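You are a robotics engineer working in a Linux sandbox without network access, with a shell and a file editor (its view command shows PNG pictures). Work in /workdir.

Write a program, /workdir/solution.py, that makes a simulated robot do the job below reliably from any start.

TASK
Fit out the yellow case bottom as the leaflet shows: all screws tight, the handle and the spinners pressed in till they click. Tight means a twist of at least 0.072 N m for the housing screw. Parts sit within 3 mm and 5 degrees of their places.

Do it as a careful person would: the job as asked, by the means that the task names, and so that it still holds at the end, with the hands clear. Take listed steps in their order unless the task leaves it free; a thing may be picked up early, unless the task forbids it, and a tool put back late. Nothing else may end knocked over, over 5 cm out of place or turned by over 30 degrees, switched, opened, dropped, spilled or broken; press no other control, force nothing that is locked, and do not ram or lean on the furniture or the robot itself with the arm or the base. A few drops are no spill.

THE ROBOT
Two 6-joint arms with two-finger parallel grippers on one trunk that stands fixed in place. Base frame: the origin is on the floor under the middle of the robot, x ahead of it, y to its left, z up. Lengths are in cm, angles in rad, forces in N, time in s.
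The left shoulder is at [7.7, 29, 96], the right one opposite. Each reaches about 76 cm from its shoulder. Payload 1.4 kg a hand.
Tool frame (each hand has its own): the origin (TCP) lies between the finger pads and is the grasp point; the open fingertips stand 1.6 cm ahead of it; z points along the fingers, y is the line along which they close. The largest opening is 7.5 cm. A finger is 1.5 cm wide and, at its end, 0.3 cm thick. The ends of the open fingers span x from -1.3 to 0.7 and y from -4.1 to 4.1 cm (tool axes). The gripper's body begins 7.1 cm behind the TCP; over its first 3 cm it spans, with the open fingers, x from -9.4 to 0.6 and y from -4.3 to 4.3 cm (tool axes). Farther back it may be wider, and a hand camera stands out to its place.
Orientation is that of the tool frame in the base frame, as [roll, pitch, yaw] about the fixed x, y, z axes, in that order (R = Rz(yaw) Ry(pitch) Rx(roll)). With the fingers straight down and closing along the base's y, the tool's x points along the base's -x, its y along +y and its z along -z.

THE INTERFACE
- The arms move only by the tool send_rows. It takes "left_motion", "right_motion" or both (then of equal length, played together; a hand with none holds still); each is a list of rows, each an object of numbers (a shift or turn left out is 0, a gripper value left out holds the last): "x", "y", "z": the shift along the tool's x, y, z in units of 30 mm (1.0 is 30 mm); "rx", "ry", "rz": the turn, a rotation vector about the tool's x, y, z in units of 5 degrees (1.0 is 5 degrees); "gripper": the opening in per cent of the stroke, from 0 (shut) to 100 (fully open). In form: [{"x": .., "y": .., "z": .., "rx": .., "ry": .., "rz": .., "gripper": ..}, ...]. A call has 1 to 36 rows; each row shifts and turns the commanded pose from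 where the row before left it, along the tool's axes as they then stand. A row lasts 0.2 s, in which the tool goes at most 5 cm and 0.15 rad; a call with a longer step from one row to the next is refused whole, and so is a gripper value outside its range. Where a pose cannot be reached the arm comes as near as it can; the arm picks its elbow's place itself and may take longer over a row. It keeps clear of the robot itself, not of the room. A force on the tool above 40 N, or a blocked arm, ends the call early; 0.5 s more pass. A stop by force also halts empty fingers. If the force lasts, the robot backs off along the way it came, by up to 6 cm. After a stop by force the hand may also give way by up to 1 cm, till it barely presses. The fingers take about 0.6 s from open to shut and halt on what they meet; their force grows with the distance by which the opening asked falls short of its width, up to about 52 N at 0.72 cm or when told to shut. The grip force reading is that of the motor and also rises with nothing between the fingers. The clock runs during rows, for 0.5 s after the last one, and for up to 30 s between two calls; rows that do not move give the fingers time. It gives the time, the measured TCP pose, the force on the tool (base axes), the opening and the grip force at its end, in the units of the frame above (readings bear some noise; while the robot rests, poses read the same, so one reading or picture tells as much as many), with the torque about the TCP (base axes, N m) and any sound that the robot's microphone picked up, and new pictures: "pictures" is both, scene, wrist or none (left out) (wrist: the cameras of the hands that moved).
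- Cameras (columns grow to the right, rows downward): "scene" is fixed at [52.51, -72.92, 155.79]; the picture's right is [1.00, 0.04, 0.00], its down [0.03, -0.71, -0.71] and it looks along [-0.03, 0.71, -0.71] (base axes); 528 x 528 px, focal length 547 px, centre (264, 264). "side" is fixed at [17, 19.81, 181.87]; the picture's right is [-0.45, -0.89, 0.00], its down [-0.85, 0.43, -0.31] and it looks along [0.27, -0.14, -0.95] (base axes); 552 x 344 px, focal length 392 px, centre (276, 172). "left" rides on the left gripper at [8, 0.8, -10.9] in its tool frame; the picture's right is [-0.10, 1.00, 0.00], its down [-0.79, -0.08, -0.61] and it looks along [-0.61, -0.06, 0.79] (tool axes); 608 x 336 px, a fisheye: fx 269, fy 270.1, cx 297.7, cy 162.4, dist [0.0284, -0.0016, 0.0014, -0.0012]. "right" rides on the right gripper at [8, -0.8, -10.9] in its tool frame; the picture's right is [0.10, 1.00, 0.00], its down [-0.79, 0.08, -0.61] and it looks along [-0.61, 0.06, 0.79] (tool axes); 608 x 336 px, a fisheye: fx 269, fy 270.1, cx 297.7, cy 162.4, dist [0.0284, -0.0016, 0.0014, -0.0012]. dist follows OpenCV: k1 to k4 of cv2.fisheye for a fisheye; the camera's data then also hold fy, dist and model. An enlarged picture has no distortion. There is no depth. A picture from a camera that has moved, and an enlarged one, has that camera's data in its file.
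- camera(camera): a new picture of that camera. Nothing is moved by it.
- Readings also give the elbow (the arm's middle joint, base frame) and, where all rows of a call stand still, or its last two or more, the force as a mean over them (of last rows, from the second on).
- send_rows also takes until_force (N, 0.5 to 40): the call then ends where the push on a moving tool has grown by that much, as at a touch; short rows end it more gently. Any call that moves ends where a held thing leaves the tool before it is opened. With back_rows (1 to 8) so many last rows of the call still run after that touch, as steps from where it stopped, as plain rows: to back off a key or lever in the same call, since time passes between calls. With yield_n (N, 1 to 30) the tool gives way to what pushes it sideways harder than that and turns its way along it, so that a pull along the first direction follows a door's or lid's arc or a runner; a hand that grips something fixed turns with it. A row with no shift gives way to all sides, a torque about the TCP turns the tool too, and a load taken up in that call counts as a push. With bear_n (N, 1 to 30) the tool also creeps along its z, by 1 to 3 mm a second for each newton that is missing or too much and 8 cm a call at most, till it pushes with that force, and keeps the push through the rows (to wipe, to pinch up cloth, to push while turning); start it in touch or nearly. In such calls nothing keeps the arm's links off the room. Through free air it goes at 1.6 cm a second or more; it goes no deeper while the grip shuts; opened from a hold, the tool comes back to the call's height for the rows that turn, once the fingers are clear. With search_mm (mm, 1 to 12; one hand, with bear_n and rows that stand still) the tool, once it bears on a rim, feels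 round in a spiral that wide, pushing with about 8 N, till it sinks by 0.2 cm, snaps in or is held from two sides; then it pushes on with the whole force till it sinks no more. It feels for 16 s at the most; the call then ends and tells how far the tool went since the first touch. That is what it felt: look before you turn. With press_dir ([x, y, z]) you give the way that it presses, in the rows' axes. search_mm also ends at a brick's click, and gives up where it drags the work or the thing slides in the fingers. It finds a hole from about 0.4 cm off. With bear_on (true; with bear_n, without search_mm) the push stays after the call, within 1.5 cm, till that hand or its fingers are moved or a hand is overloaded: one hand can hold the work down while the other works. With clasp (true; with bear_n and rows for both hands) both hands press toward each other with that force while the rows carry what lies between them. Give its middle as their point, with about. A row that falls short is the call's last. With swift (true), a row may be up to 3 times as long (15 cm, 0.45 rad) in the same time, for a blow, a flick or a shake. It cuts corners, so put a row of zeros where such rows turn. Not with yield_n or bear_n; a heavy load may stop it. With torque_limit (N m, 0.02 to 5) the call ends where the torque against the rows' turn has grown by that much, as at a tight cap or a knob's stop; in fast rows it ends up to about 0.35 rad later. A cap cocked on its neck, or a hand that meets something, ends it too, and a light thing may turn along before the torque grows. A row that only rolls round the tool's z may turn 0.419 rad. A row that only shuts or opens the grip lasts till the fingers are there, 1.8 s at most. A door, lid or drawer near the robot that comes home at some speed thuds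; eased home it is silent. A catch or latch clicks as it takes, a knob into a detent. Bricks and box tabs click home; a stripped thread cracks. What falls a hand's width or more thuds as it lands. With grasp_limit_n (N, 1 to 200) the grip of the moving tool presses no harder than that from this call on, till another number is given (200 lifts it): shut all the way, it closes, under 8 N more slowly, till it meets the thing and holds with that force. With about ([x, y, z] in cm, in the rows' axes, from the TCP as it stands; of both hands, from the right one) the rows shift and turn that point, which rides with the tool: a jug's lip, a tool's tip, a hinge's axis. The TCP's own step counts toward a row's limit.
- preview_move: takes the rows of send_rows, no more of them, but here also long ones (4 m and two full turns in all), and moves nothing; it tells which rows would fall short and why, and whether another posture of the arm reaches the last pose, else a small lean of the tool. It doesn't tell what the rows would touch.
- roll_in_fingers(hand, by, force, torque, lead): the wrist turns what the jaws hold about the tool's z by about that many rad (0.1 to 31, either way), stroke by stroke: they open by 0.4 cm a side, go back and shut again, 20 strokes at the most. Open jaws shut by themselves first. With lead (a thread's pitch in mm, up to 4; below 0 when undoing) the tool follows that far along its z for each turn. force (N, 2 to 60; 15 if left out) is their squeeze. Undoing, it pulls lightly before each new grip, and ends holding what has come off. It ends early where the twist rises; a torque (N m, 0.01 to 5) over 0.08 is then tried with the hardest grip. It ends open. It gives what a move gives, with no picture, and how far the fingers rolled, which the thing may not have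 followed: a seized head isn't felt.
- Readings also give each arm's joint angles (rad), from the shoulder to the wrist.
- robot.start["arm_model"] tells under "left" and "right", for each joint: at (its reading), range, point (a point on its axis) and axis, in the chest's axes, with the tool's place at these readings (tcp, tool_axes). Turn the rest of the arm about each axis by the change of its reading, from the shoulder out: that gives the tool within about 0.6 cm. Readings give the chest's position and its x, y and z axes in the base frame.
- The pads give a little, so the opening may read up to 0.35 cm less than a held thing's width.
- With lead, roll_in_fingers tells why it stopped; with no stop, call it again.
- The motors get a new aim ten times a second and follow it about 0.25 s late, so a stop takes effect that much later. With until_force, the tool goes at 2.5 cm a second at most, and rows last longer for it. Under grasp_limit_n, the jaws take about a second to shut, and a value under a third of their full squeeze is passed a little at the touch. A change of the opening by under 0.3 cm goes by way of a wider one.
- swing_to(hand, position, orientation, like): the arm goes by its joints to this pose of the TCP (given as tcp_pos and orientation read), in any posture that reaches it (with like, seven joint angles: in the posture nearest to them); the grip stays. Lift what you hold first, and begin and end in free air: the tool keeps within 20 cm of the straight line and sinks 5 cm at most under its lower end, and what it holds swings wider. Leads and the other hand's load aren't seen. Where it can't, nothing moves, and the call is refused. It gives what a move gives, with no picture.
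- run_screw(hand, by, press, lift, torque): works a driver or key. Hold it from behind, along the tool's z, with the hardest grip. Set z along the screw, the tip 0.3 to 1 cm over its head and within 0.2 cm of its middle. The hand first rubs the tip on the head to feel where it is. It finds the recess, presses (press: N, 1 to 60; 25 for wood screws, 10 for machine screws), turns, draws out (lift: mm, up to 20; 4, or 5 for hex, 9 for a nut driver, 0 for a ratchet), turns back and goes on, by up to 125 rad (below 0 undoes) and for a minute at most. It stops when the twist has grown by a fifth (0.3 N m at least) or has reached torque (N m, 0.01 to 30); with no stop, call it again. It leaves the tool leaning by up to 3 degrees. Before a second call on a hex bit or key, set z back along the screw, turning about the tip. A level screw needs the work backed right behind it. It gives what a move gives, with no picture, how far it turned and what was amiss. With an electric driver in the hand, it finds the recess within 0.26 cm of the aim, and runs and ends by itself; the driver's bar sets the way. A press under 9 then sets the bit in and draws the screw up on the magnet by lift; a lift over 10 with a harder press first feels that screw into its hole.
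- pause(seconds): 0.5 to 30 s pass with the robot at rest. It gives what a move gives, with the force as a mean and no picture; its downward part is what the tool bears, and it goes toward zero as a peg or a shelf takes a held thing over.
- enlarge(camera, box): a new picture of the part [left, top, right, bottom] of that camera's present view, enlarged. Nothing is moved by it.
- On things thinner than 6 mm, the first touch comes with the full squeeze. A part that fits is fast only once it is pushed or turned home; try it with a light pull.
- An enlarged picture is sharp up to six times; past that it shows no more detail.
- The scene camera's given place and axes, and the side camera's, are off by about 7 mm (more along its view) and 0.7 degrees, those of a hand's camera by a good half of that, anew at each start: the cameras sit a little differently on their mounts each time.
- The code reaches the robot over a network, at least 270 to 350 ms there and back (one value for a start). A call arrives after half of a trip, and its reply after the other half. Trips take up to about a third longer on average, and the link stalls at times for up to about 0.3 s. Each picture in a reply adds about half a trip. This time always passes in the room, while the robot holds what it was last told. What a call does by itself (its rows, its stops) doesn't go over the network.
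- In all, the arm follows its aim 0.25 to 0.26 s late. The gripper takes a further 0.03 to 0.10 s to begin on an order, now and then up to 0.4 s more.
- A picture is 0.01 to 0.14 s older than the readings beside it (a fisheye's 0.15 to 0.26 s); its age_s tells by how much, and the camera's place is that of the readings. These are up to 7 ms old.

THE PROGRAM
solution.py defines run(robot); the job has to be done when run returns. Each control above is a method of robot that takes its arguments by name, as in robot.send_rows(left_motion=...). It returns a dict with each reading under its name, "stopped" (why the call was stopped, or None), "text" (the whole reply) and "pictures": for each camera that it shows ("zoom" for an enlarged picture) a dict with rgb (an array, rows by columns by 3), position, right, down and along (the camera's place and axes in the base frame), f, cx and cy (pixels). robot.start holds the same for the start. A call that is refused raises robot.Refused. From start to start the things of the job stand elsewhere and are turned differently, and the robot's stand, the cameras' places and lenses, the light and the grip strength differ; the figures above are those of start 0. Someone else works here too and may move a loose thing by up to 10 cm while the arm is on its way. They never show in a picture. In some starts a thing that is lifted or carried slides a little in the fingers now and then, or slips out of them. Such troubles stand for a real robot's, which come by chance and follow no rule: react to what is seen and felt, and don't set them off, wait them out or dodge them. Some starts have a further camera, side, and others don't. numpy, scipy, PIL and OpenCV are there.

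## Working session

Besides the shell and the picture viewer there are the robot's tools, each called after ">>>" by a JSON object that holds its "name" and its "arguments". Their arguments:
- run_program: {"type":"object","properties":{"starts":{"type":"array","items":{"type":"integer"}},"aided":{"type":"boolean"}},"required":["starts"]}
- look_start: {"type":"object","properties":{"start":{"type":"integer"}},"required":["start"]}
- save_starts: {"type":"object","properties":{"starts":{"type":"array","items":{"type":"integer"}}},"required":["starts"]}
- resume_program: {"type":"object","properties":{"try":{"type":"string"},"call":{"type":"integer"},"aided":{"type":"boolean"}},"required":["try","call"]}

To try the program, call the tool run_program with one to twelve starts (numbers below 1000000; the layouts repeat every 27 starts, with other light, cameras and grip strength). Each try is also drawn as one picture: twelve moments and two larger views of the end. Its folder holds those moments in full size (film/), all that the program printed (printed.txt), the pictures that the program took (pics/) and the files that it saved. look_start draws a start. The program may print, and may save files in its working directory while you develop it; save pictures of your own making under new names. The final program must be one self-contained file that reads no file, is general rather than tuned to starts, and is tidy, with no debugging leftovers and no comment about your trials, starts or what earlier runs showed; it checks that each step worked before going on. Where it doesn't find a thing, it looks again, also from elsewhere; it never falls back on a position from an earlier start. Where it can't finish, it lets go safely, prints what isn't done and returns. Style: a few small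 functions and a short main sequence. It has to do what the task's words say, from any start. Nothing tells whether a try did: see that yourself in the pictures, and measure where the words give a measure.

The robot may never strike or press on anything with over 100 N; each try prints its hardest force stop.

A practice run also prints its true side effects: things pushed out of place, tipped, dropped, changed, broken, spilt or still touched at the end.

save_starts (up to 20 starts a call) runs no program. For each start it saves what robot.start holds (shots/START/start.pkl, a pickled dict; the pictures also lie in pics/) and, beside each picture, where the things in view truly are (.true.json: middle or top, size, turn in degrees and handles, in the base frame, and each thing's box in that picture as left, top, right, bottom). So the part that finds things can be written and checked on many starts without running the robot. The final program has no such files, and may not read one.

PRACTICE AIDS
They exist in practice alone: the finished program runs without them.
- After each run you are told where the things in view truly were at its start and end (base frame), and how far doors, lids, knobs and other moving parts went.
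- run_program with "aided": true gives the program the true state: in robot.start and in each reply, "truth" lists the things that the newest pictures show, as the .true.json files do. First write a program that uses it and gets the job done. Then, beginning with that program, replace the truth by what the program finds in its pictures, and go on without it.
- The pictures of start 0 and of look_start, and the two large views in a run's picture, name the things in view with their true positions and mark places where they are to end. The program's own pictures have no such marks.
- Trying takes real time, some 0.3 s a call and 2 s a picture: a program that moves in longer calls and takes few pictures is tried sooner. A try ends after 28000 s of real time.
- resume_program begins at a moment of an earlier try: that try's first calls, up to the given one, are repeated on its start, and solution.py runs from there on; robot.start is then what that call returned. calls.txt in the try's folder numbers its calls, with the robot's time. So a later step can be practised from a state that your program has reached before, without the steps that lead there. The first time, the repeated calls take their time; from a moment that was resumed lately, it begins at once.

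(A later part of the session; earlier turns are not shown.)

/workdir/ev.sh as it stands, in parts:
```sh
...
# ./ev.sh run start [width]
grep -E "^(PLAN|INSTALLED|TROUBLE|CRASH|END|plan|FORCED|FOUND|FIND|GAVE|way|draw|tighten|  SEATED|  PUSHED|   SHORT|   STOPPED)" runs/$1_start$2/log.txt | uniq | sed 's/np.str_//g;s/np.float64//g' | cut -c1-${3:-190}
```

View /workdir/pics/m.png

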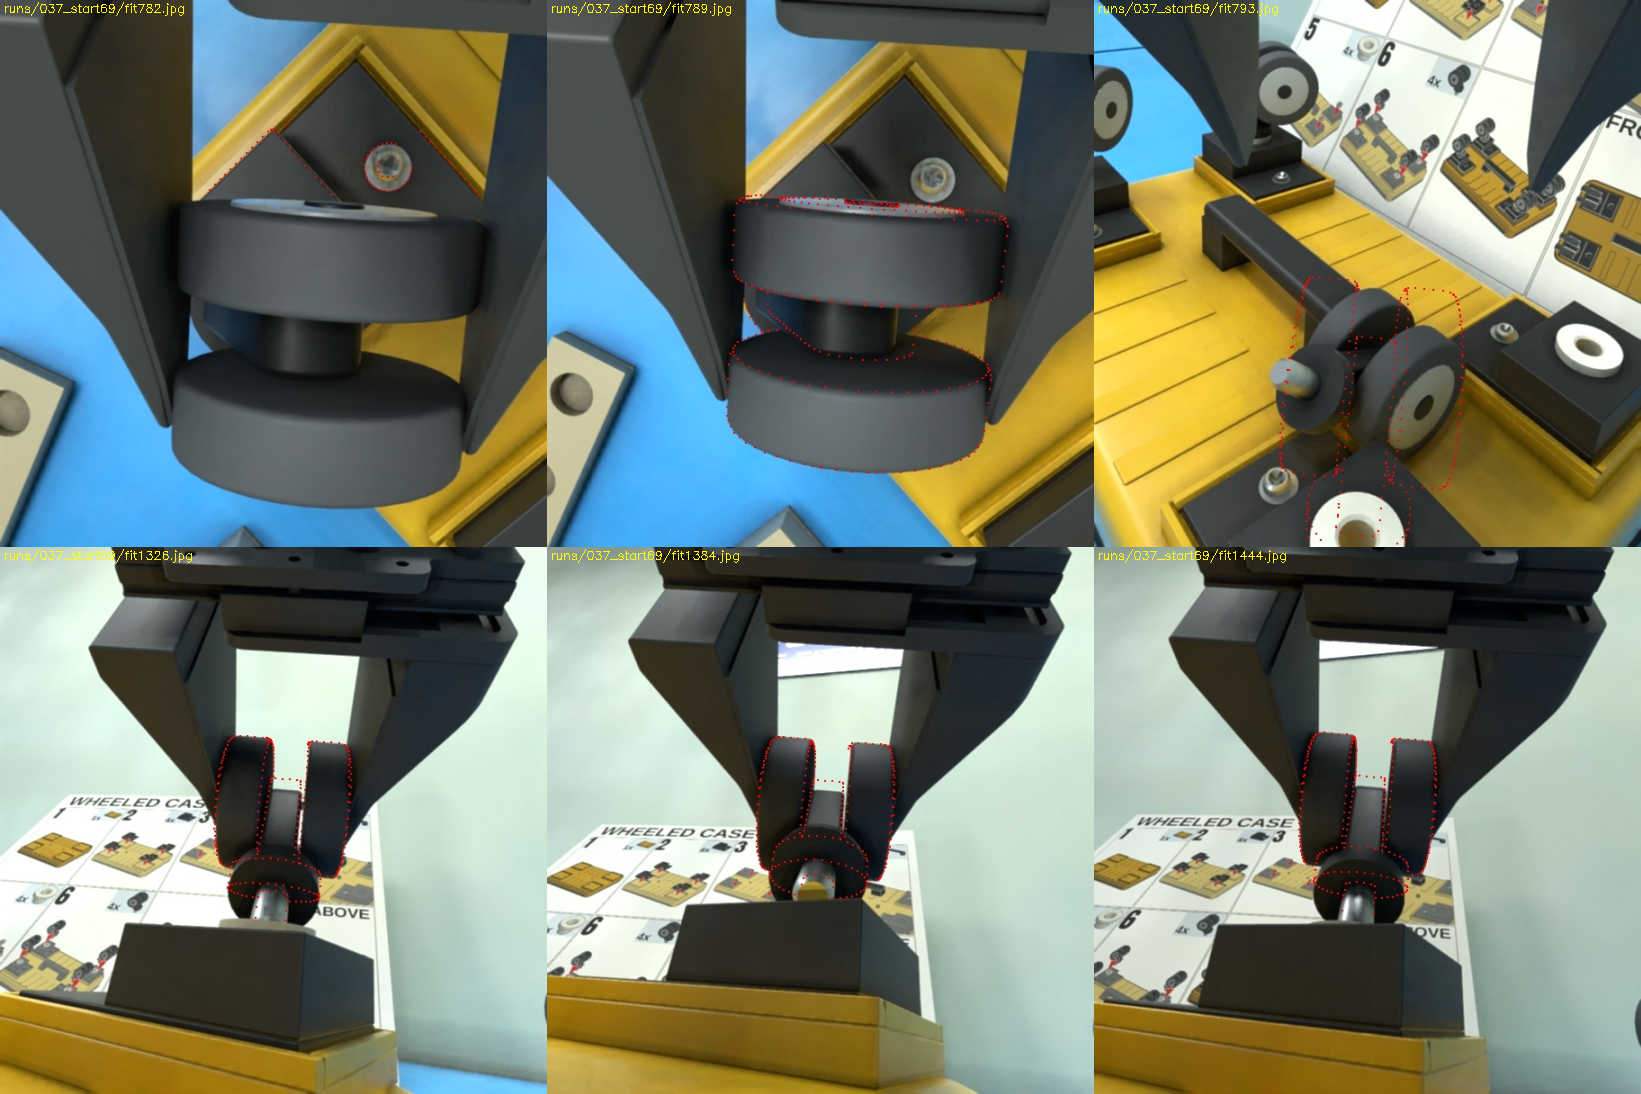

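```bash
cd /workdir && for s in 54 62 63; do echo "=== $s"; grep -E "^tighten|screw gap|^TROUBLE|^INSTALLED screw|^FOUND|^FIND|TRUTH case" runs/037_start$s/log.txt | awk '/^tighten/{on=1} on' | sed 's/np.float64//g; s/hole in tool \[[^]]*\]//' | cut -c1-120 | awk '/INSTALLED screw/{n++} n<4' | uniq; done
```

```text
=== 54
tighten left tilt 29.99999999999999 [ 25. -30.]
  screw gap 0.48 turned 0.00 hard 0.00  creep [ 0.08 -0.08  0.   -0.16]
  screw gap 0.48 turned 0.00 hard 0.00  creep [ 0.1  -0.06 -0.04 -0.1 ]
  screw gap 0.34 turned 0.61 hard 0.00  creep [ 0.13 -0.05 -0.    0.07]
  screw gap 0.33 turned 1.22 hard 0.00  creep [ 0.07 -0.04 -0.    0.08]
  screw gap 0.24 turned 1.83 hard 0.00  creep [ 0.15 -0.05 -0.04  0.11]
  screw gap 0.19 turned 2.44 hard 0.00  creep [ 0.22 -0.04 -0.05  0.13]
  screw gap 0.14 turned 3.06 hard 0.00  creep [ 0.19 -0.08 -0.01  0.13]
  screw gap 0.11 turned 3.67 hard 0.00  creep [ 0.13 -0.06 -0.02  0.05]
  screw gap 0.06 turned 4.28 hard 0.00  creep [ 0.19 -0.02 -0.04  0.05]
  screw gap 0.02 turned 4.74 hard 0.46  creep [ 0.16 -0.01 -0.05  0.25]
  screw gap -0.03 turned 5.19 hard 0.92  creep [ 0.24  0.02 -0.02  0.15]
  screw gap -0.05 turned 5.65 hard 1.37  creep [ 0.21  0.03 -0.04  0.14]
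  screw gap -0.09 turned 6.11 hard 1.83  creep [ 0.18  0.03 -0.02  0.08]
  screw gap -0.09 turned 6.57 hard 2.29  creep [ 0.2   0.07 -0.05  0.15]
  screw gap -0.10 turned 7.03 hard 2.75  creep [ 0.28  0.23 -0.03  0.16]
  screw gap -0.09 turned 7.49 hard 3.21  creep [ 0.37  0.21 -0.04 -0.07]
INSTALLED screw t 1137.1 setbacks 0
   TRUTH case bottom [54.7, 3.6, 76.6] -92.0 0 [74.0, 79.2]
   TRUTH case bottom [54.8, 3.5, 76.6] -92.0 0 [74.0, 79.2]
tighten left tilt 20.999999999999982 [ 25. -95.]
  screw gap 0.45 turned 0.00 hard 0.00  creep [-0.06 -0.12 -0.14 -0.04]
  screw gap 0.41 turned 0.67 hard 0.00  creep [-0.17 -0.1  -0.16 -0.28]
  screw gap 0.37 turned 1.33 hard 0.00  creep [-0.17 -0.08 -0.16 -0.35]
  screw gap 0.29 turned 2.00 hard 0.00  creep [-0.13 -0.09 -0.16 -0.14]
  screw gap 0.23 turned 2.67 hard 0.00  creep [-0.13 -0.09 -0.13 -0.38]
  screw gap 0.20 turned 3.33 hard 0.00  creep [-0.15 -0.05 -0.16 -0.29]
  screw gap 0.10 turned 4.00 hard 0.00  creep [-0.12 -0.07 -0.16 -0.34]
  screw gap 0.05 turned 4.67 hard 0.00  creep [-0.11 -0.03 -0.17 -0.38]
  screw gap 0.05 turned 5.00 hard 0.33  creep [-0.12 -0.04 -0.18 -0.43]
  screw gap -0.01 turned 5.34 hard 0.67  creep [-0.09 -0.03 -0.14 -0.36]
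  screw gap -0.04 turned 5.67 hard 1.00  creep [-0.11 -0.01 -0.15 -0.42]
  screw gap -0.03 turned 6.00 hard 1.34  creep [-0.12  0.01 -0.16 -0.63]
  screw gap -0.03 turned 6.34 hard 1.67  creep [-0.14  0.03 -0.18 -0.7 ]
  screw gap -0.04 turned 6.67 hard 2.01  creep [-0.12  0.03 -0.16 -0.8 ]
  screw gap -0.04 turned 7.01 hard 2.34  creep [-0.13  0.12 -0.17 -0.78]
INSTALLED screw t 1589.0 setbacks 0
   TRUTH case bottom [54.7, 3.8, 76.6] -92.0 0 [74.0, 79.2]
   TRUTH case bottom [54.7, 3.7, 76.6] -93.0 0 [74.0, 79.2]
tighten left tilt 48.0 [-10. -65.]
  screw gap 0.38 turned 0.00 hard 0.00  creep [ 0.03 -0.16  0.33 -0.43]
  screw gap 0.38 turned 0.61 hard 0.00  creep [-0.13 -0.18  0.29 -0.66]
  screw gap 0.37 turned 1.22 hard 0.00  creep [-0.13 -0.16  0.25 -0.46]
  screw gap 0.30 turned 1.83 hard 0.00  creep [-0.06 -0.18  0.26 -0.56]
  screw gap 0.26 turned 2.44 hard 0.00  creep [-0.04 -0.19  0.26  0.68]
  screw gap 0.25 turned 3.06 hard 0.00  creep [-0.05 -0.25  0.28  0.49]
  screw gap 0.14 turned 3.67 hard 0.00  creep [-0.08 -0.28  0.3   0.7 ]
  screw gap 0.08 turned 4.28 hard 0.00  creep [-0.08 -0.26  0.26  0.21]
  screw gap 0.11 turned 4.89 hard 0.00  creep [-0.12 -0.3   0.27 -0.15]
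  screw gap 0.08 turned 5.50 hard 0.00  creep [-0.12 -0.31  0.23 -0.09]
  screw gap 0.04 turned 5.96 hard 0.46  creep [-0.11 -0.32  0.25 -0.25]
  screw gap -0.09 turned 6.42 hard 0.92  creep [-0.12 -0.31  0.26 -0.14]
  screw gap -0.07 turned 6.57 hard 1.07  creep [-0.02 -0.46  0.29 -0.01]
  screw gap -0.15 turned 6.57 hard 1.07  creep [ 0.29 -0.65  0.39  0.33]
  screw gap -0.12 turned 6.57 hard 1.07  creep [ 0.36 -0.8   0.46  0.15]
  screw gap -0.08 turned 6.88 hard 1.37  creep [ 0.32 -0.77  0.27  0.22]
  screw gap -0.07 turned 6.88 hard 1.37  creep [ 0.69 -0.98  0.33  0.6 ]
  screw gap -0.07 turned 6.88 hard 1.37  creep [ 0.74 -1.16  0.39  0.44]
  screw gap -0.07 turned 6.88 hard 1.37  creep [ 1.17 -1.13  0.41  1.03]
  screw gap -0.06 turned 6.88 hard 1.37  creep [ 0.96 -1.43  0.38  0.59]
TROUBLE a screw doesn't get tight
tighten right tilt 42.00000000000001 [  5. -30.]
  screw gap -0.07 turned 0.00 hard 0.00  creep [ 0.39  0.4  -0.4   0.5 ]
  screw gap -0.05 turned 0.39 hard 0.39  creep [ 0.42  0.3  -0.43  0.64]
  screw gap -0.04 turned 0.78 hard 0.78  creep [ 0.62  0.4  -0.42  1.03]
  screw gap -0.05 turned 0.78 hard 0.78  creep [ 0.96  0.53 -0.28  1.4 ]
  screw gap -0.05 turned 1.17 hard 1.17  creep [ 0.98  0.48 -0.42  1.54]
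  screw gap -0.04 turned 1.46 hard 1.46  creep [ 1.74  0.73 -0.29  2.46]
  screw gap -0.06 turned 1.85 hard 1.85  creep [ 1.69  0.7  -0.38  2.52]
  screw gap -0.06 turned 2.24 hard 2.24  creep [ 1.7   0.67 -0.39  2.53]
INSTALLED screw t 2596.9 setbacks 1
   TRUTH case bottom [56.6, 2.6, 76.6] -89.0 0 [74.0, 79.2]
tighten right tilt 20.999999999999982 [125.   5.]
  screw gap 0.54 turned 0.00 hard 0.00  creep [ 0.09 -0.04  0.02  0.23]
  screw gap 0.39 turned 0.67 hard 0.00  creep [ 0.01  0.   -0.02  0.33]
  screw gap 0.35 turned 1.33 hard 0.00  creep [ 0.05 -0.04 -0.01  0.2 ]
  screw gap 0.29 turned 2.00 hard 0.00  creep [ 0.02 -0.    0.01  0.35]
  screw gap 0.24 turned 2.67 hard 0.00  creep [ 0.02  0.02 -0.02  0.37]
  screw gap 0.18 turned 3.33 hard 0.00  creep [ 0.03  0.1  -0.04  0.73]
  screw gap 0.13 turned 4.00 hard 0.00  creep [ 0.02  0.04 -0.02  0.36]
  screw gap 0.07 turned 4.67 hard 0.00  creep [ 0.03  0.06 -0.03  0.72]
  screw gap 0.05 turned 5.00 hard 0.33  creep [ 0.03  0.02 -0.04  0.36]
  screw gap 0.03 turned 5.34 hard 0.67  creep [ 0.11  0.06 -0.    0.22]
  screw gap -0.00 turned 5.67 hard 1.00  creep [ 0.04  0.14 -0.01  0.48]
  screw gap -0.04 turned 6.00 hard 1.34  creep [ 0.12  0.09 -0.01  0.58]
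  screw gap -0.06 turned 6.34 hard 1.67  creep [ 0.12  0.07 -0.    0.48]
  screw gap -0.06 turned 6.67 hard 2.01  creep [ 0.16  0.07 -0.01  0.35]
  screw gap -0.06 turned 7.01 hard 2.34  creep [ 0.2   0.2  -0.04  0.74]
  screw gap -0.05 turned 7.34 hard 2.67  creep [ 0.23  0.21 -0.03  0.56]
=== 62
tighten left tilt 42.00000000000001 [ 20. -10.]
  screw gap 0.42 turned 0.00 hard 0.00  creep [ 0.14 -0.09  0.    0.35]
  screw gap 0.36 turned 0.50 hard 0.00  creep [ 0.16 -0.03 -0.03  0.3 ]
  screw gap 0.30 turned 1.00 hard 0.00  creep [ 0.16  0.   -0.05  0.28]
  screw gap 0.27 turned 1.50 hard 0.00  creep [ 0.2   0.12 -0.05  0.29]
  screw gap 0.24 turned 2.00 hard 0.00  creep [ 0.16  0.19 -0.05  0.47]
  screw gap 0.21 turned 2.50 hard 0.00  creep [ 0.16  0.25 -0.04  0.52]
  screw gap 0.17 turned 3.00 hard 0.00  creep [ 0.13  0.35 -0.08  0.56]
  screw gap 0.15 turned 3.50 hard 0.00  creep [ 0.12  0.42 -0.07  0.73]
  screw gap 0.12 turned 4.00 hard 0.00  creep [ 0.09  0.47 -0.07  0.82]
  screw gap 0.09 turned 4.50 hard 0.00  creep [-0.    0.49 -0.06  0.63]
  screw gap 0.02 turned 5.00 hard 0.00  creep [-0.    0.54 -0.05  1.05]
  screw gap -0.01 turned 5.33 hard 0.33  creep [-0.    0.64 -0.05  1.04]
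  screw gap -0.03 turned 5.67 hard 0.67  creep [-0.02  0.67 -0.07  0.89]
  screw gap -0.05 turned 6.00 hard 1.00  creep [-0.05  0.7  -0.05  1.05]
  screw gap -0.05 turned 6.33 hard 1.33  creep [-0.04  0.73 -0.08  1.09]
  screw gap -0.08 turned 6.67 hard 1.67  creep [-0.01  0.69 -0.05  1.02]
  screw gap -0.06 turned 7.00 hard 2.00  creep [-0.03  0.67 -0.08  0.93]
  screw gap -0.07 turned 7.33 hard 2.33  creep [-0.04  0.66 -0.08  0.94]
INSTALLED screw t 1637.3 setbacks 0
   TRUTH case bottom [57.0, 1.7, 76.6] -89.0 0 [74.0, 79.2]
TROUBLE the screw doesn't go home
   TRUTH case bottom [56.9, 1.7, 76.6] -89.0 0 [74.0, 79.2]
tighten left tilt 20.999999999999982 [ 25. -95.]
  screw gap 0.44 turned 0.00 hard 0.00  creep [-0.17 -0.21 -0.33 -0.2 ]
  screw gap 0.36 turned 0.67 hard 0.00  creep [-0.15 -0.27 -0.36 -0.63]
  screw gap 0.31 turned 1.33 hard 0.00  creep [-0.15 -0.26 -0.36 -0.66]
  screw gap 0.23 turned 2.00 hard 0.00  creep [-0.12 -0.2  -0.35 -0.45]
  screw gap 0.19 turned 2.67 hard 0.00  creep [-0.13 -0.23 -0.35 -0.42]
  screw gap 0.14 turned 3.33 hard 0.00  creep [-0.13 -0.25 -0.36 -0.45]
  screw gap 0.14 turned 4.00 hard 0.00  creep [-0.2  -0.23 -0.36 -0.53]
  screw gap 0.09 turned 4.67 hard 0.00  creep [-0.21 -0.2  -0.35 -0.47]
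  screw gap 0.01 turned 5.33 hard 0.00  creep [-0.22 -0.15 -0.36 -0.49]
  screw gap -0.07 turned 5.67 hard 0.33  creep [-0.16 -0.15 -0.34 -0.33]
  screw gap -0.07 turned 6.00 hard 0.67  creep [-0.15 -0.16 -0.36 -0.71]
  screw gap -0.11 turned 6.34 hard 1.00  creep [ 0.01  0.15 -0.36 -0.71]
  screw gap -0.11 turned 6.67 hard 1.34  creep [ 0.06  0.1  -0.36 -1.06]
  screw gap -0.11 turned 7.00 hard 1.67  creep [ 0.04  0.12 -0.36 -1.07]
  screw gap -0.11 turned 7.34 hard 2.01  creep [ 0.11  0.19 -0.35 -1.19]
  screw gap -0.11 turned 7.67 hard 2.34  creep [ 0.1   0.19 -0.37 -1.16]
INSTALLED screw t 2243.8 setbacks 1
   TRUTH case bottom [57.0, 2.0, 76.6] -90.0 0 [74.0, 79.2]
TROUBLE the case isn't where it was
FIND case [57.88  0.29 73.97]
   TRUTH case bottom [57.0, 2.0, 76.6] -90.0 0 [74.0, 79.2]
FOUND upright [57.88  0.43 73.82] -91.16896796941126
TROUBLE the screw doesn't go home
   TRUTH case bottom [57.0, 2.0, 76.6] -90.0 0 [74.0, 79.2]
tighten right tilt 45.00000000000001 [  5. -25.]
  screw gap 0.49 turned 0.00 hard 0.00  creep [-0.36  0.03  0.23  0.15]
  screw gap 0.35 turned 0.50 hard 0.00  creep [-0.62 -0.23  0.22 -0.06]
  screw gap 0.25 turned 1.00 hard 0.00  creep [-0.84 -0.27  0.41 -0.31]
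TROUBLE the case isn't where it was
FIND case [57.27 -0.09 74.15]
   TRUTH case bottom [57.1, 2.1, 76.6] -89.0 0 [74.0, 79.2]
FOUND upright [58.18 -0.76 73.82] -91.75108933581237
tighten right tilt 39.0 [  5. -20.]
  screw gap 0.32 turned 0.00 hard 0.00  creep [-0.1  -0.58  0.08 -1.25]
  screw gap 0.31 turned 0.49 hard 0.00  creep [ 0.01 -0.72  0.02 -0.99]
  screw gap 0.26 turned 0.97 hard 0.00  creep [-0.01 -0.74  0.09 -0.38]
  screw gap 0.22 turned 1.46 hard 0.00  creep [-0.01 -0.81  0.1  -0.51]
  screw gap 0.17 turned 1.94 hard 0.00  creep [ 0.06 -0.82  0.05 -0.41]
  screw gap 0.13 turned 2.43 hard 0.00  creep [ 0.06 -0.82  0.12 -0.14]
  screw gap 0.06 turned 2.92 hard 0.00  creep [-0.07 -0.9   0.26 -0.06]
  screw gap 0.06 turned 3.26 hard 0.35  creep [ 0.09 -0.88  0.17  0.2 ]
  screw gap 0.04 turned 3.61 hard 0.69  creep [ 0.04 -0.95  0.21  0.2 ]
  screw gap -0.03 turned 3.96 hard 1.04  creep [-0.04 -0.97  0.31  0.4 ]
  screw gap -0.20 turned 4.03 hard 1.11  creep [ 0.73 -0.92  0.41 -0.21]
  screw gap -0.03 turned 4.10 hard 1.18  creep [ 0.66 -0.93  0.28 -0.48]
  screw gap -0.04 turned 4.44 hard 1.53  creep [ 0.64 -0.89  0.1   0.2 ]
  screw gap -0.05 turned 4.79 hard 1.87  creep [ 0.79 -0.94  0.1   0.41]
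  screw gap -0.08 turned 5.14 hard 2.22  creep [ 0.75 -0.95  0.11  0.6 ]
  screw gap -0.05 turned 5.42 hard 2.50  creep [ 1.61 -0.8   0.22  1.24]
INSTALLED screw t 3162.7 setbacks 3
   TRUTH case bottom [58.9, 0.4, 76.6] -88.0 0 [74.0, 79.2]
TROUBLE the screw doesn't go home
   TRUTH case bottom [58.9, 0.4, 76.6] -88.0 0 [74.0, 79.2]
tighten right tilt 23.99999999999999 [115.  -5.]
  screw gap 0.51 turned 0.00 hard 0.00  creep [ 0.22  0.02 -0.04  0.16]
  screw gap 0.41 turned 0.67 hard 0.00  creep [ 0.08  0.17 -0.07  0.31]
  screw gap 0.34 turned 1.33 hard 0.00  creep [ 0.08  0.22 -0.11  0.47]
  screw gap 0.27 turned 2.00 hard 0.00  creep [ 0.09  0.2  -0.07  0.16]
  screw gap 0.27 turned 2.67 hard 0.00  creep [ 0.12  0.14 -0.08  1.01]
  screw gap 0.24 turned 3.33 hard 0.00  creep [ 0.05  0.08 -0.1   0.28]
  screw gap 0.13 turned 4.00 hard 0.00  creep [-0.    0.17 -0.11  0.37]
  screw gap 0.14 turned 4.67 hard 0.00  creep [ 0.03  0.06 -0.09  0.07]
  screw gap -0.02 turned 5.33 hard 0.00  creep [ 0.02  0.2  -0.09  0.48]
  screw gap -0.03 turned 5.67 hard 0.33  creep [-0.02  0.18 -0.09  0.41]
  screw gap -0.08 turned 6.00 hard 0.67  creep [-0.05  0.2  -0.11  0.43]
  screw gap -0.07 turned 6.34 hard 1.00  creep [-0.1   0.17 -0.11  0.35]
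  screw gap -0.08 turned 6.67 hard 1.34  creep [-0.03  0.05 -0.11  0.38]
  screw gap -0.09 turned 7.00 hard 1.67  creep [-0.05  0.06 -0.1   0.34]
  screw gap -0.07 turned 7.34 hard 2.01  creep [-0.05  0.04 -0.09  0.45]
  screw gap -0.12 turned 7.51 hard 2.17  creep [ 0.04 -0.12  0.01 -0.03]
  screw gap -0.06 turned 7.84 hard 2.51  creep [ 0.06 -0.07 -0.1   0.46]
=== 63
tighten right tilt 45.00000000000001 [65. -5.]
  screw gap 0.41 turned 0.00 hard 0.00  creep [ 0.3  -0.06  0.05 -0.17]
TROUBLE the screw isn't where it was
FIND screw [61.8   0.98 79.23]
   TRUTH case bottom [54.5, -9.7, 76.6] -95.0 0 [74.0, 79.2]
FOUND 2.87 [61.71  0.98 79.75] lean 3 in housing
tighten right tilt 45.00000000000001 [65. -5.]
  screw gap 0.39 turned 0.00 hard 0.00  creep [0.28 0.21 0.31 0.06]
  screw gap 0.36 turned 0.58 hard 0.00  creep [ 0.3  -0.    0.27 -0.22]
  screw gap 0.32 turned 1.17 hard 0.00  creep [ 0.25 -0.11  0.27 -0.31]
  screw gap 0.27 turned 1.75 hard 0.00  creep [ 0.18 -0.02  0.26 -0.07]
  screw gap 0.22 turned 2.33 hard 0.00  creep [ 0.16 -0.06  0.29 -0.19]
  screw gap 0.17 turned 2.92 hard 0.00  creep [ 0.21 -0.07  0.28 -0.07]
  screw gap 0.15 turned 3.11 hard 0.00  creep [0.32 0.14 0.38 0.03]
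  screw gap 0.10 turned 3.69 hard 0.00  creep [ 0.25  0.05  0.28 -0.05]
  screw gap 0.05 turned 4.28 hard 0.00  creep [ 0.21  0.06  0.27 -0.02]
  screw gap 0.03 turned 4.61 hard 0.33  creep [ 0.29  0.01  0.28 -0.08]
  screw gap -0.00 turned 4.95 hard 0.67  creep [ 0.24  0.07  0.27 -0.15]
  screw gap -0.04 turned 5.28 hard 1.00  creep [ 0.27  0.09  0.28 -0.04]
  screw gap -0.06 turned 5.61 hard 1.34  creep [0.18 0.12 0.27 0.  ]
  screw gap -0.08 turned 5.95 hard 1.67  creep [ 0.18  0.12  0.27 -0.03]
  screw gap -0.08 turned 6.28 hard 2.01  creep [0.16 0.16 0.27 0.07]
  screw gap -0.10 turned 6.62 hard 2.34  creep [0.1  0.21 0.28 0.22]
  screw gap -0.08 turned 6.78 hard 2.51  creep [ 0.52  0.23  0.34 -0.04]
INSTALLED screw t 1070.6 setbacks 1
   TRUTH case bottom [54.6, -9.4, 76.6] -95.0 0 [74.0, 79.2]
tighten left tilt 23.99999999999999 [ 25. -95.]
  screw gap 0.44 turned 0.00 hard 0.00  creep [ 0.03 -0.03 -0.24  0.02]
  screw gap 0.37 turned 0.67 hard 0.00  creep [-0.09 -0.2  -0.23  0.  ]
  screw gap 0.32 turned 1.33 hard 0.00  creep [-0.1  -0.2  -0.24 -0.03]
  screw gap 0.26 turned 2.00 hard 0.00  creep [-0.11 -0.19 -0.24 -0.06]
  screw gap 0.20 turned 2.67 hard 0.00  creep [-0.12 -0.2  -0.26 -0.05]
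  screw gap 0.14 turned 3.33 hard 0.00  creep [-0.1  -0.11 -0.21 -0.03]
  screw gap 0.10 turned 4.00 hard 0.00  creep [-0.09 -0.12 -0.26 -0.11]
  screw gap 0.03 turned 4.67 hard 0.00  creep [-0.05 -0.1  -0.24 -0.12]
  screw gap 0.01 turned 5.00 hard 0.33  creep [-0.09 -0.09 -0.25 -0.15]
  screw gap -0.02 turned 5.34 hard 0.67  creep [-0.13 -0.03 -0.26 -0.11]
  screw gap -0.05 turned 5.67 hard 1.00  creep [-0.13 -0.02 -0.24 -0.17]
  screw gap -0.07 turned 6.00 hard 1.34  creep [-0.14  0.02 -0.25 -0.16]
  screw gap -0.07 turned 6.34 hard 1.67  creep [-0.13  0.09 -0.23 -0.2 ]
  screw gap -0.08 turned 6.67 hard 2.01  creep [-0.08  0.15 -0.24 -0.29]
  screw gap -0.07 turned 7.01 hard 2.34  creep [-0.07  0.12 -0.26 -0.31]
INSTALLED screw t 1494.7 setbacks 0
   TRUTH case bottom [54.5, -9.1, 76.6] -95.0 0 [74.0, 79.2]
   TRUTH case bottom [54.5, -9.2, 76.6] -95.0 0 [74.0, 79.2]
tighten right tilt 27.00000000000001 [ 65. -40.]
  screw gap 0.48 turned 0.00 hard 0.00  creep [ 0.35 -0.07  0.09  0.07]
  screw gap 0.63 turned 0.29 hard 0.00  creep [ 0.32  0.01 -0.01  0.39]
  screw gap 0.42 turned 0.88 hard 0.00  creep [0.35 0.17 0.09 0.53]
  screw gap 0.41 turned 1.46 hard 0.00  creep [0.2  0.1  0.09 0.3 ]
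  screw gap 0.45 turned 2.04 hard 0.00  creep [ 0.12  0.16 -0.02  1.05]
  screw gap 0.29 turned 2.54 hard 0.00  creep [-0.17 -0.05 -0.01  0.13]
  screw gap 0.29 turned 3.13 hard 0.00  creep [-0.19 -0.05 -0.02  0.24]
  screw gap 0.41 turned 3.71 hard 0.00  creep [-0.16 -0.02 -0.04 -0.04]
  screw gap 0.17 turned 4.21 hard 0.00  creep [ 0.07  0.1   0.05 -0.05]
  screw gap 0.17 turned 4.79 hard 0.00  creep [-0.06 -0.01  0.01 -0.01]
  screw gap 0.17 turned 5.38 hard 0.00  creep [-0.14 -0.02 -0.01  0.51]
  screw gap 0.17 turned 5.96 hard 0.00  creep [-0.09 -0.02 -0.03  0.16]
  screw gap 0.17 turned 6.30 hard 0.33  creep [-0.06 -0.04 -0.    0.3 ]
  screw gap 0.17 turned 6.63 hard 0.67  creep [-0.07 -0.02 -0.02  0.29]
  screw gap 0.17 turned 6.96 hard 1.00  creep [-0.01 -0.05 -0.01  0.31]
  screw gap 0.17 turned 7.30 hard 1.34  creep [-0.04 -0.07  0.01  0.29]
  screw gap 0.17 turned 7.63 hard 1.67  creep [-0.04 -0.08  0.01  0.32]
  screw gap 0.17 turned 7.97 hard 2.01  creep [-0.01 -0.15 -0.02  0.17]
  screw gap 0.17 turned 8.30 hard 2.34  creep [-0.03 -0.11 -0.03  0.24]
INSTALLED screw t 2067.8 setbacks 0
   TRUTH case bottom [54.3, -9.1, 76.6] -96.0 0 [74.0, 79.2]
tighten right tilt 15.000000000000018 [125.   5.]
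  screw gap 0.51 turned 0.00 hard 0.00  creep [ 0.18 -0.25  0.02  0.24]
  screw gap 0.43 turned 0.67 hard 0.00  creep [ 0.09 -0.27 -0.02  0.19]
  screw gap 0.41 turned 1.33 hard 0.00  creep [ 0.12 -0.26 -0.04  0.22]
  screw gap 0.33 turned 2.00 hard 0.00  creep [ 0.11 -0.49 -0.03  0.49]
  screw gap 0.26 turned 2.67 hard 0.00  creep [ 0.09 -0.5  -0.01  0.5 ]
  screw gap 0.23 turned 3.33 hard 0.00  creep [ 0.04 -0.48 -0.02  0.53]
  screw gap 0.12 turned 4.00 hard 0.00  creep [-0.02 -0.47 -0.06  0.52]
  screw gap 0.12 turned 4.67 hard 0.00  creep [ 0.12 -0.41 -0.04  0.63]
  screw gap 0.08 turned 5.33 hard 0.00  creep [ 0.14 -0.54 -0.02  0.36]
  screw gap -0.01 turned 6.00 hard 0.00  creep [ 0.05 -0.5  -0.03  0.5 ]
  screw gap -0.01 turned 6.33 hard 0.33  creep [ 0.02 -0.49 -0.05  0.45]
  screw gap -0.02 turned 6.67 hard 0.67  creep [-0.02 -0.55 -0.05  0.36]
  screw gap -0.02 turned 7.00 hard 1.00  creep [-0.05 -0.56 -0.03  0.26]
  screw gap -0.02 turned 7.34 hard 1.34  creep [-0.11 -0.52 -0.03  0.27]
  screw gap -0.02 turned 7.67 hard 1.67  creep [-0.18 -0.59 -0.03  0.16]
  screw gap -0.02 turned 8.01 hard 2.01  creep [-0.24 -0.55 -0.05  0.25]
  screw gap -0.02 turned 8.34 hard 2.34  creep [-0.22 -0.63 -0.03  0.09]
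```

```bash
cd /workdir && wc -l src/*.py && cat src/a_head.py src/b_shapes.py
```

```text
   73 src/a_head.py
  135 src/b_shapes.py
  244 src/c_vision.py
  230 src/d_arm.py
  253 src/e_bench.py
  178 src/f_plan.py
  201 src/g_act.py
   86 src/h_screw.py
  171 src/i_find.py
  204 src/j_job.py
 1775 total
from operator import itemgetter

import cv2
import numpy as np
from scipy.optimize import least_squares
from scipy.spatial import ConvexHull
from scipy.spatial.transform import Rotation

DEG = np.pi / 180
UP = np.array([0.0, 0.0, 1.0])


# ---------------------------------------------------------------- poses (4 x 4 matrices, cm)

def pose(shift=(0, 0, 0), turn=(0, 0, 0)):
    T = np.eye(4)
    T[:3, :3] = Rotation.from_rotvec(turn).as_matrix()
    T[:3, 3] = shift
    return T


def frame(axes, origin):
    return pose(origin, Rotation.from_matrix(axes).as_rotvec())


def hand(position, heading, tilt):
    """Tool pose with the fingers down, leaning forward by tilt in the direction of heading."""
    return pose(position, heading * UP) @ pose(turn=(0, np.pi - tilt, 0))


def flat(x=0.0, y=0.0, z=0.0, yaw=0.0):
    return pose((x, y, z), yaw * UP)


def inv(T):
    return np.linalg.inv(T)


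def apply(T, points):
    return np.asarray(points, float) @ T[:3, :3].T + T[:3, 3]


def yaw_of(T):
    return np.arctan2(T[1, 0], T[0, 0])


def wrap(angle):
    return (angle + np.pi) % (2 * np.pi) - np.pi


def unit(v):
    return v / (np.linalg.norm(v, axis=-1, keepdims=True) + 1e-12)


def gap(A, B):
    """Shift and turn, in base axes, that take pose A to pose B."""
    return np.r_[B[:3, 3] - A[:3, 3], Rotation.from_matrix(B[:3, :3] @ A[:3, :3].T).as_rotvec()]


def nudged(T, step):
    """Pose T shifted and turned about its own origin, in base axes."""
    out = pose(turn=step[3:]) @ T
    out[:3, 3] = T[:3, 3] + step[:3]
    return out


def raised(T, height):
    return flat(z=height) @ T


def between(A, B, count):
    """So many poses on the straight way from A to B, the last being B."""
    return np.array([nudged(A, gap(A, B) * (k + 1) / count) for k in range(count)])
# ---------------------------------------------------------------- shapes of the things

DARK, YELLOW, BLUE, LIGHT, WOOD, HUB, STEEL, BLACK = range(8)


class Shape:
    """A union of convex solids, each given as (corner points, tone), with points along its edges."""

    def __init__(self, solids, spacing=0.3):
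        self.solids, self.spacing, self.hulls, rows = solids, spacing, [], []
        self.boxes = np.array([(points.min(axis=0), points.max(axis=0)) for points, _ in solids])
        self.low, self.high = self.boxes[:, 0].min(axis=0), self.boxes[:, 1].max(axis=0)
        self.middle = (self.low + self.high) / 2
        for points, tone in solids:
            hull = ConvexHull(points)
            middle = (hull.min_bound + hull.max_bound) / 2
            self.hulls.append((np.unique(hull.equations.round(6), axis=0), tone, middle,
                               np.linalg.norm(hull.points - middle, axis=1).max()))
            for i, k in np.argwhere(hull.neighbors > np.arange(len(hull.neighbors))[:, None]):
                n1, n2 = hull.equations[[i, hull.neighbors[i, k]], :3]
                a, b = hull.points[np.delete(hull.simplices[i], k)]
                length = np.linalg.norm(b - a)
                if n1 @ n2 < 0.9999 and length > 0.03:
                    count = int(np.ceil(length / spacing))
                    rows += [np.r_[a + (b - a) * (j + 0.5) / count, (b - a) / length, n1, n2] for j in range(count)]
        self.points, self.tangents, self.normals1, self.normals2 = np.split(np.array(rows), 4, axis=1)

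    def cast(self, eye, rays):
        """Distance, tone and face normal of the first hit of each ray, all in the shape's axes."""
        depth, tones, faces = np.full(len(rays), np.inf), np.full(len(rays), BLUE), np.zeros((len(rays), 3))
        for planes, tone, middle, radius in self.hulls:
            near = np.flatnonzero((middle - eye) @ (middle - eye) - (rays @ (middle - eye)) ** 2 < radius ** 2)
            slope = rays[near] @ planes[:, :3].T + 1e-12
            reach = -(planes[:, :3] @ eye + planes[:, 3]) / slope
            entry = np.where(slope < 0, reach, -np.inf)
            first = entry.max(axis=1)
            hit = (first > 0) & (first < np.where(slope > 0, reach, np.inf).min(axis=1)) & (first < depth[near])
            depth[near[hit]], tones[near[hit]] = first[hit], tone
            faces[near[hit]] = planes[entry[hit].argmax(axis=1), :3]
        return depth, tones, faces


def box(xs, ys, zs):
    return np.array([(x, y, z) for x in xs for y in ys for z in zs], float)


def lathe(profile, x=0.0, y=0.0, sides=20):
    """Points of a body turned about the vertical through (x, y); the profile lists (radius, z)."""
    angles = np.arange(sides) * 2 * np.pi / sides
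    return np.array([(x + r * np.cos(a), y + r * np.sin(a), z) for r, z in profile for a in angles])


def disc(radius, z, x=0.0, y=0.0, sides=20):
    return lathe([(radius, z - 0.02), (radius, z + 0.004)], x, y, sides)


def rounded(xs, ys, zs, radius):
    """Points of a box with rounded edges."""
    core = box(*[(low + radius, high - radius) for low, high in (xs, ys, zs)])
    return (core[:, None] + radius * unit(box(*[(-1, 0, 1)] * 3))).reshape(-1, 3)


def moved(solids, T):
    return [(apply(T, points), tone) for points, tone in solids]


def joined(shapes):
    """One shape out of several, each given with its pose."""
    return Shape([solid for shape, T in shapes for solid in moved(shape.solids, T)], min(shape.spacing for shape, _ in shapes))


DECK, POCKET_FLOOR, FLANGE, BLOCK, HOLE_X, BORE_X = 4.0, 4.8, 0.47, 2.2, -2.4, 1.45
AXLE = np.array([1.6, 0, 3.6])
POCKETS = [flat(end * 11.8, side * 6.2, POCKET_FLOOR, np.pi * (end < 0)) for end in (1, -1) for side in (1, -1)]


def case_solids():
    arc = np.linspace(0, np.pi / 2, 6)
    profile = [(2.0, 0.0)] + [(1.3 + 0.7 * np.cos(a), DECK - 0.7 + 0.7 * np.sin(a)) for a in arc]
    corner = np.array([(15 + r * np.cos(a), 8.5 + r * np.sin(a), z) for r, z in profile for a in arc])
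    solids = [(np.concatenate([corner * signs for signs in box((-1, 1), (-1, 1), (1,))]), YELLOW),
              (box((-15, 15), (-10.505, 10.505), (0, 1.1)), DARK), (box((-17.005, 17.005), (-8.5, 8.5), (0, 1.1)), DARK)]
    solids += [(lathe([(0.4, DECK), (0.4, 4.8), (0.3, 4.9)], x, 0, 12), DARK) for x in (-5, 5)]
    wall = [(0.45, 0), (0.45, 0.4), (0.2, 0.4), (0.06, 0.2), (0.06, 0)]
    pocket = [(box((-4.15, 4.15), (-3.25, 3.25), (DECK - POCKET_FLOOR, 0)), YELLOW), (disc(0.27, 0, HOLE_X, 0, 12), DARK)]
    for k in (-1, 1):
        pocket.append((np.array([(k * (3.7 + out), y, z) for out, z in wall for y in (-3.25, 3.25)]), YELLOW))
        pocket.append((np.array([(x, k * (2.8 + out), z) for out, z in wall for x in (-4.15, 4.15)]), YELLOW))
    return solids + [solid for T in POCKETS for solid in moved(pocket, T)]


def spinner_solids():
    def turned(profile):
        return lathe(profile, sides=28)[:, [0, 2, 1]] + AXLE
    solids = [(lathe([(1.4, 0), (1.4, 0.7)]), DARK), (lathe([(0.45, 0), (0.45, -1.8)], sides=12), STEEL),
              (np.vstack([turned([(1, -0.55), (1, 0.55)]), box((-0.8, 0.8), (-0.55, 0.55), (0.7,))]), DARK)]
    for k in (-1, 1):
        solids += [(turned([(2.3, k * 2.15), (2.44, k * 2.09), (2.5, k * 1.95), (2.5, k * 0.85), (2.44, k * 0.71), (2.3, k * 0.65)]), DARK),
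                   (turned([(1.7, k * 2.13), (1.7, k * 2.154)]), HUB), (turned([(0.5, k * 2.13), (0.5, k * 2.158)]), DARK)]
    return solids


def finger_solids():
    """The finger on the tool's +y side, its inner face at y = 0."""
    def section(z, inner, front, back, inset=0.0):
        return [(x, y, z) for x, outer in ((0.6 - inset, front), (-0.78 - 0.72 * (1.6 - z) + inset, back)) for y in (inner, outer)]
    knee = section(-1.25, 0.1, 0.77, 0.6)
    tip = section(1.62, 0.12, 0.24, 0.24, 0.12) + section(1.5, 0.08, 0.3, 0.3) + section(0.85, 0, 0.1, 0.1)
    return [(np.array(tip + knee), DARK), (np.array(knee + section(-5.3, 0.32, 2.43, 1.9)), DARK)]


CASE, SPINNER = Shape(case_solids()), Shape(spinner_solids())
HOUSING = Shape([(box((-3.7, -0.8), (-2.8, 2.8), (0, FLANGE)), DARK), (box((-0.8, 3.7), (-2.8, 2.8), (0, BLOCK)), DARK),
                 (disc(0.84, BLOCK, BORE_X), BLACK), (disc(0.66, FLANGE, HOLE_X, 0, 16), LIGHT),
                 (disc(0.3, FLANGE + 0.004, HOLE_X, 0, 12), DARK)], 0.2)
HANDLE = Shape([(rounded((-6.2, 6.2), (-1.2, 1.2), (2.3, 3.3), 0.37), DARK)]
               + [(box(xs, (-1.2, 1.2), (0, 2.4)), DARK) for xs in ((-6.2, -3.8), (3.8, 6.2))])
SCREW = Shape([(lathe([(0.45, 0), (0.45, 0.29), (0.36, 0.47)], sides=16), STEEL),
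               (lathe([(0.25, 0), (0.25, -1.02), (0.16, -1.14)], sides=12), STEEL)], 0.06)
BUSH = Shape([(lathe([(1.3, 0), (1.3, 0.4)], sides=24), LIGHT), (lathe([(0.8, 0), (0.8, -1.2)]), LIGHT), (disc(0.56, 0.4), STEEL)], 0.15)
SCREW_RACK = Shape([(box((-7.8, 7.8), (-1.6, 1.6), (0, 1.2)), DARK)])
BUSH_RACK = Shape([(box((-7.8, 7.8), (-1.6, 1.6), (0, 1.2)), WOOD)])
SPINNER_RACK = Shape([(box((-6.2, 6.2), (-6.2, 6.2), (0, 2.2)), WOOD)])
DRIVER = Shape([(lathe(profile, sides=12)[:, [2, 0, 1]] + 1.55 * UP, tone) for profile, tone in (
    ([(0.8, -10.2), (1.45, -9.4), (1.6, -7.3)], YELLOW), ([(1.6, -7.3), (1.55, -3.5), (1.15, -1)], DARK),
    ([(1.15, -1), (1.3, 0.4), (0.9, 1.3)], YELLOW), ([(0.27, 1.3), (0.27, 10.2)], STEEL))])
SCREW_SLOTS, BUSH_SLOTS = ([flat(x, 0, z) for x in (-6, -2, 2, 6)] for z in (1.55, 1.6))
SPINNER_SLOTS = [pose((x, y, 2.25), (0, 2 * DEG, 0)) for x in (-4.5, 4.5) for y in (-4.5, 4.5)]
FINGERS = [Shape([(points * (1, k, 1), tone) for points, tone in finger_solids()], 0.15) for k in (-1, 1)]
PALM = Shape([(box((-9.4, 0.6), (-6.4, 6.4), (-12, -5.3)), DARK)], 20)


def gripper(T, width):
    """The shapes of a gripper at tool pose T, with their poses."""
    return [(finger, T @ flat(y=k * width / 2)) for k, finger in zip((-1, 1), FINGERS)] + [(PALM, T)]
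```

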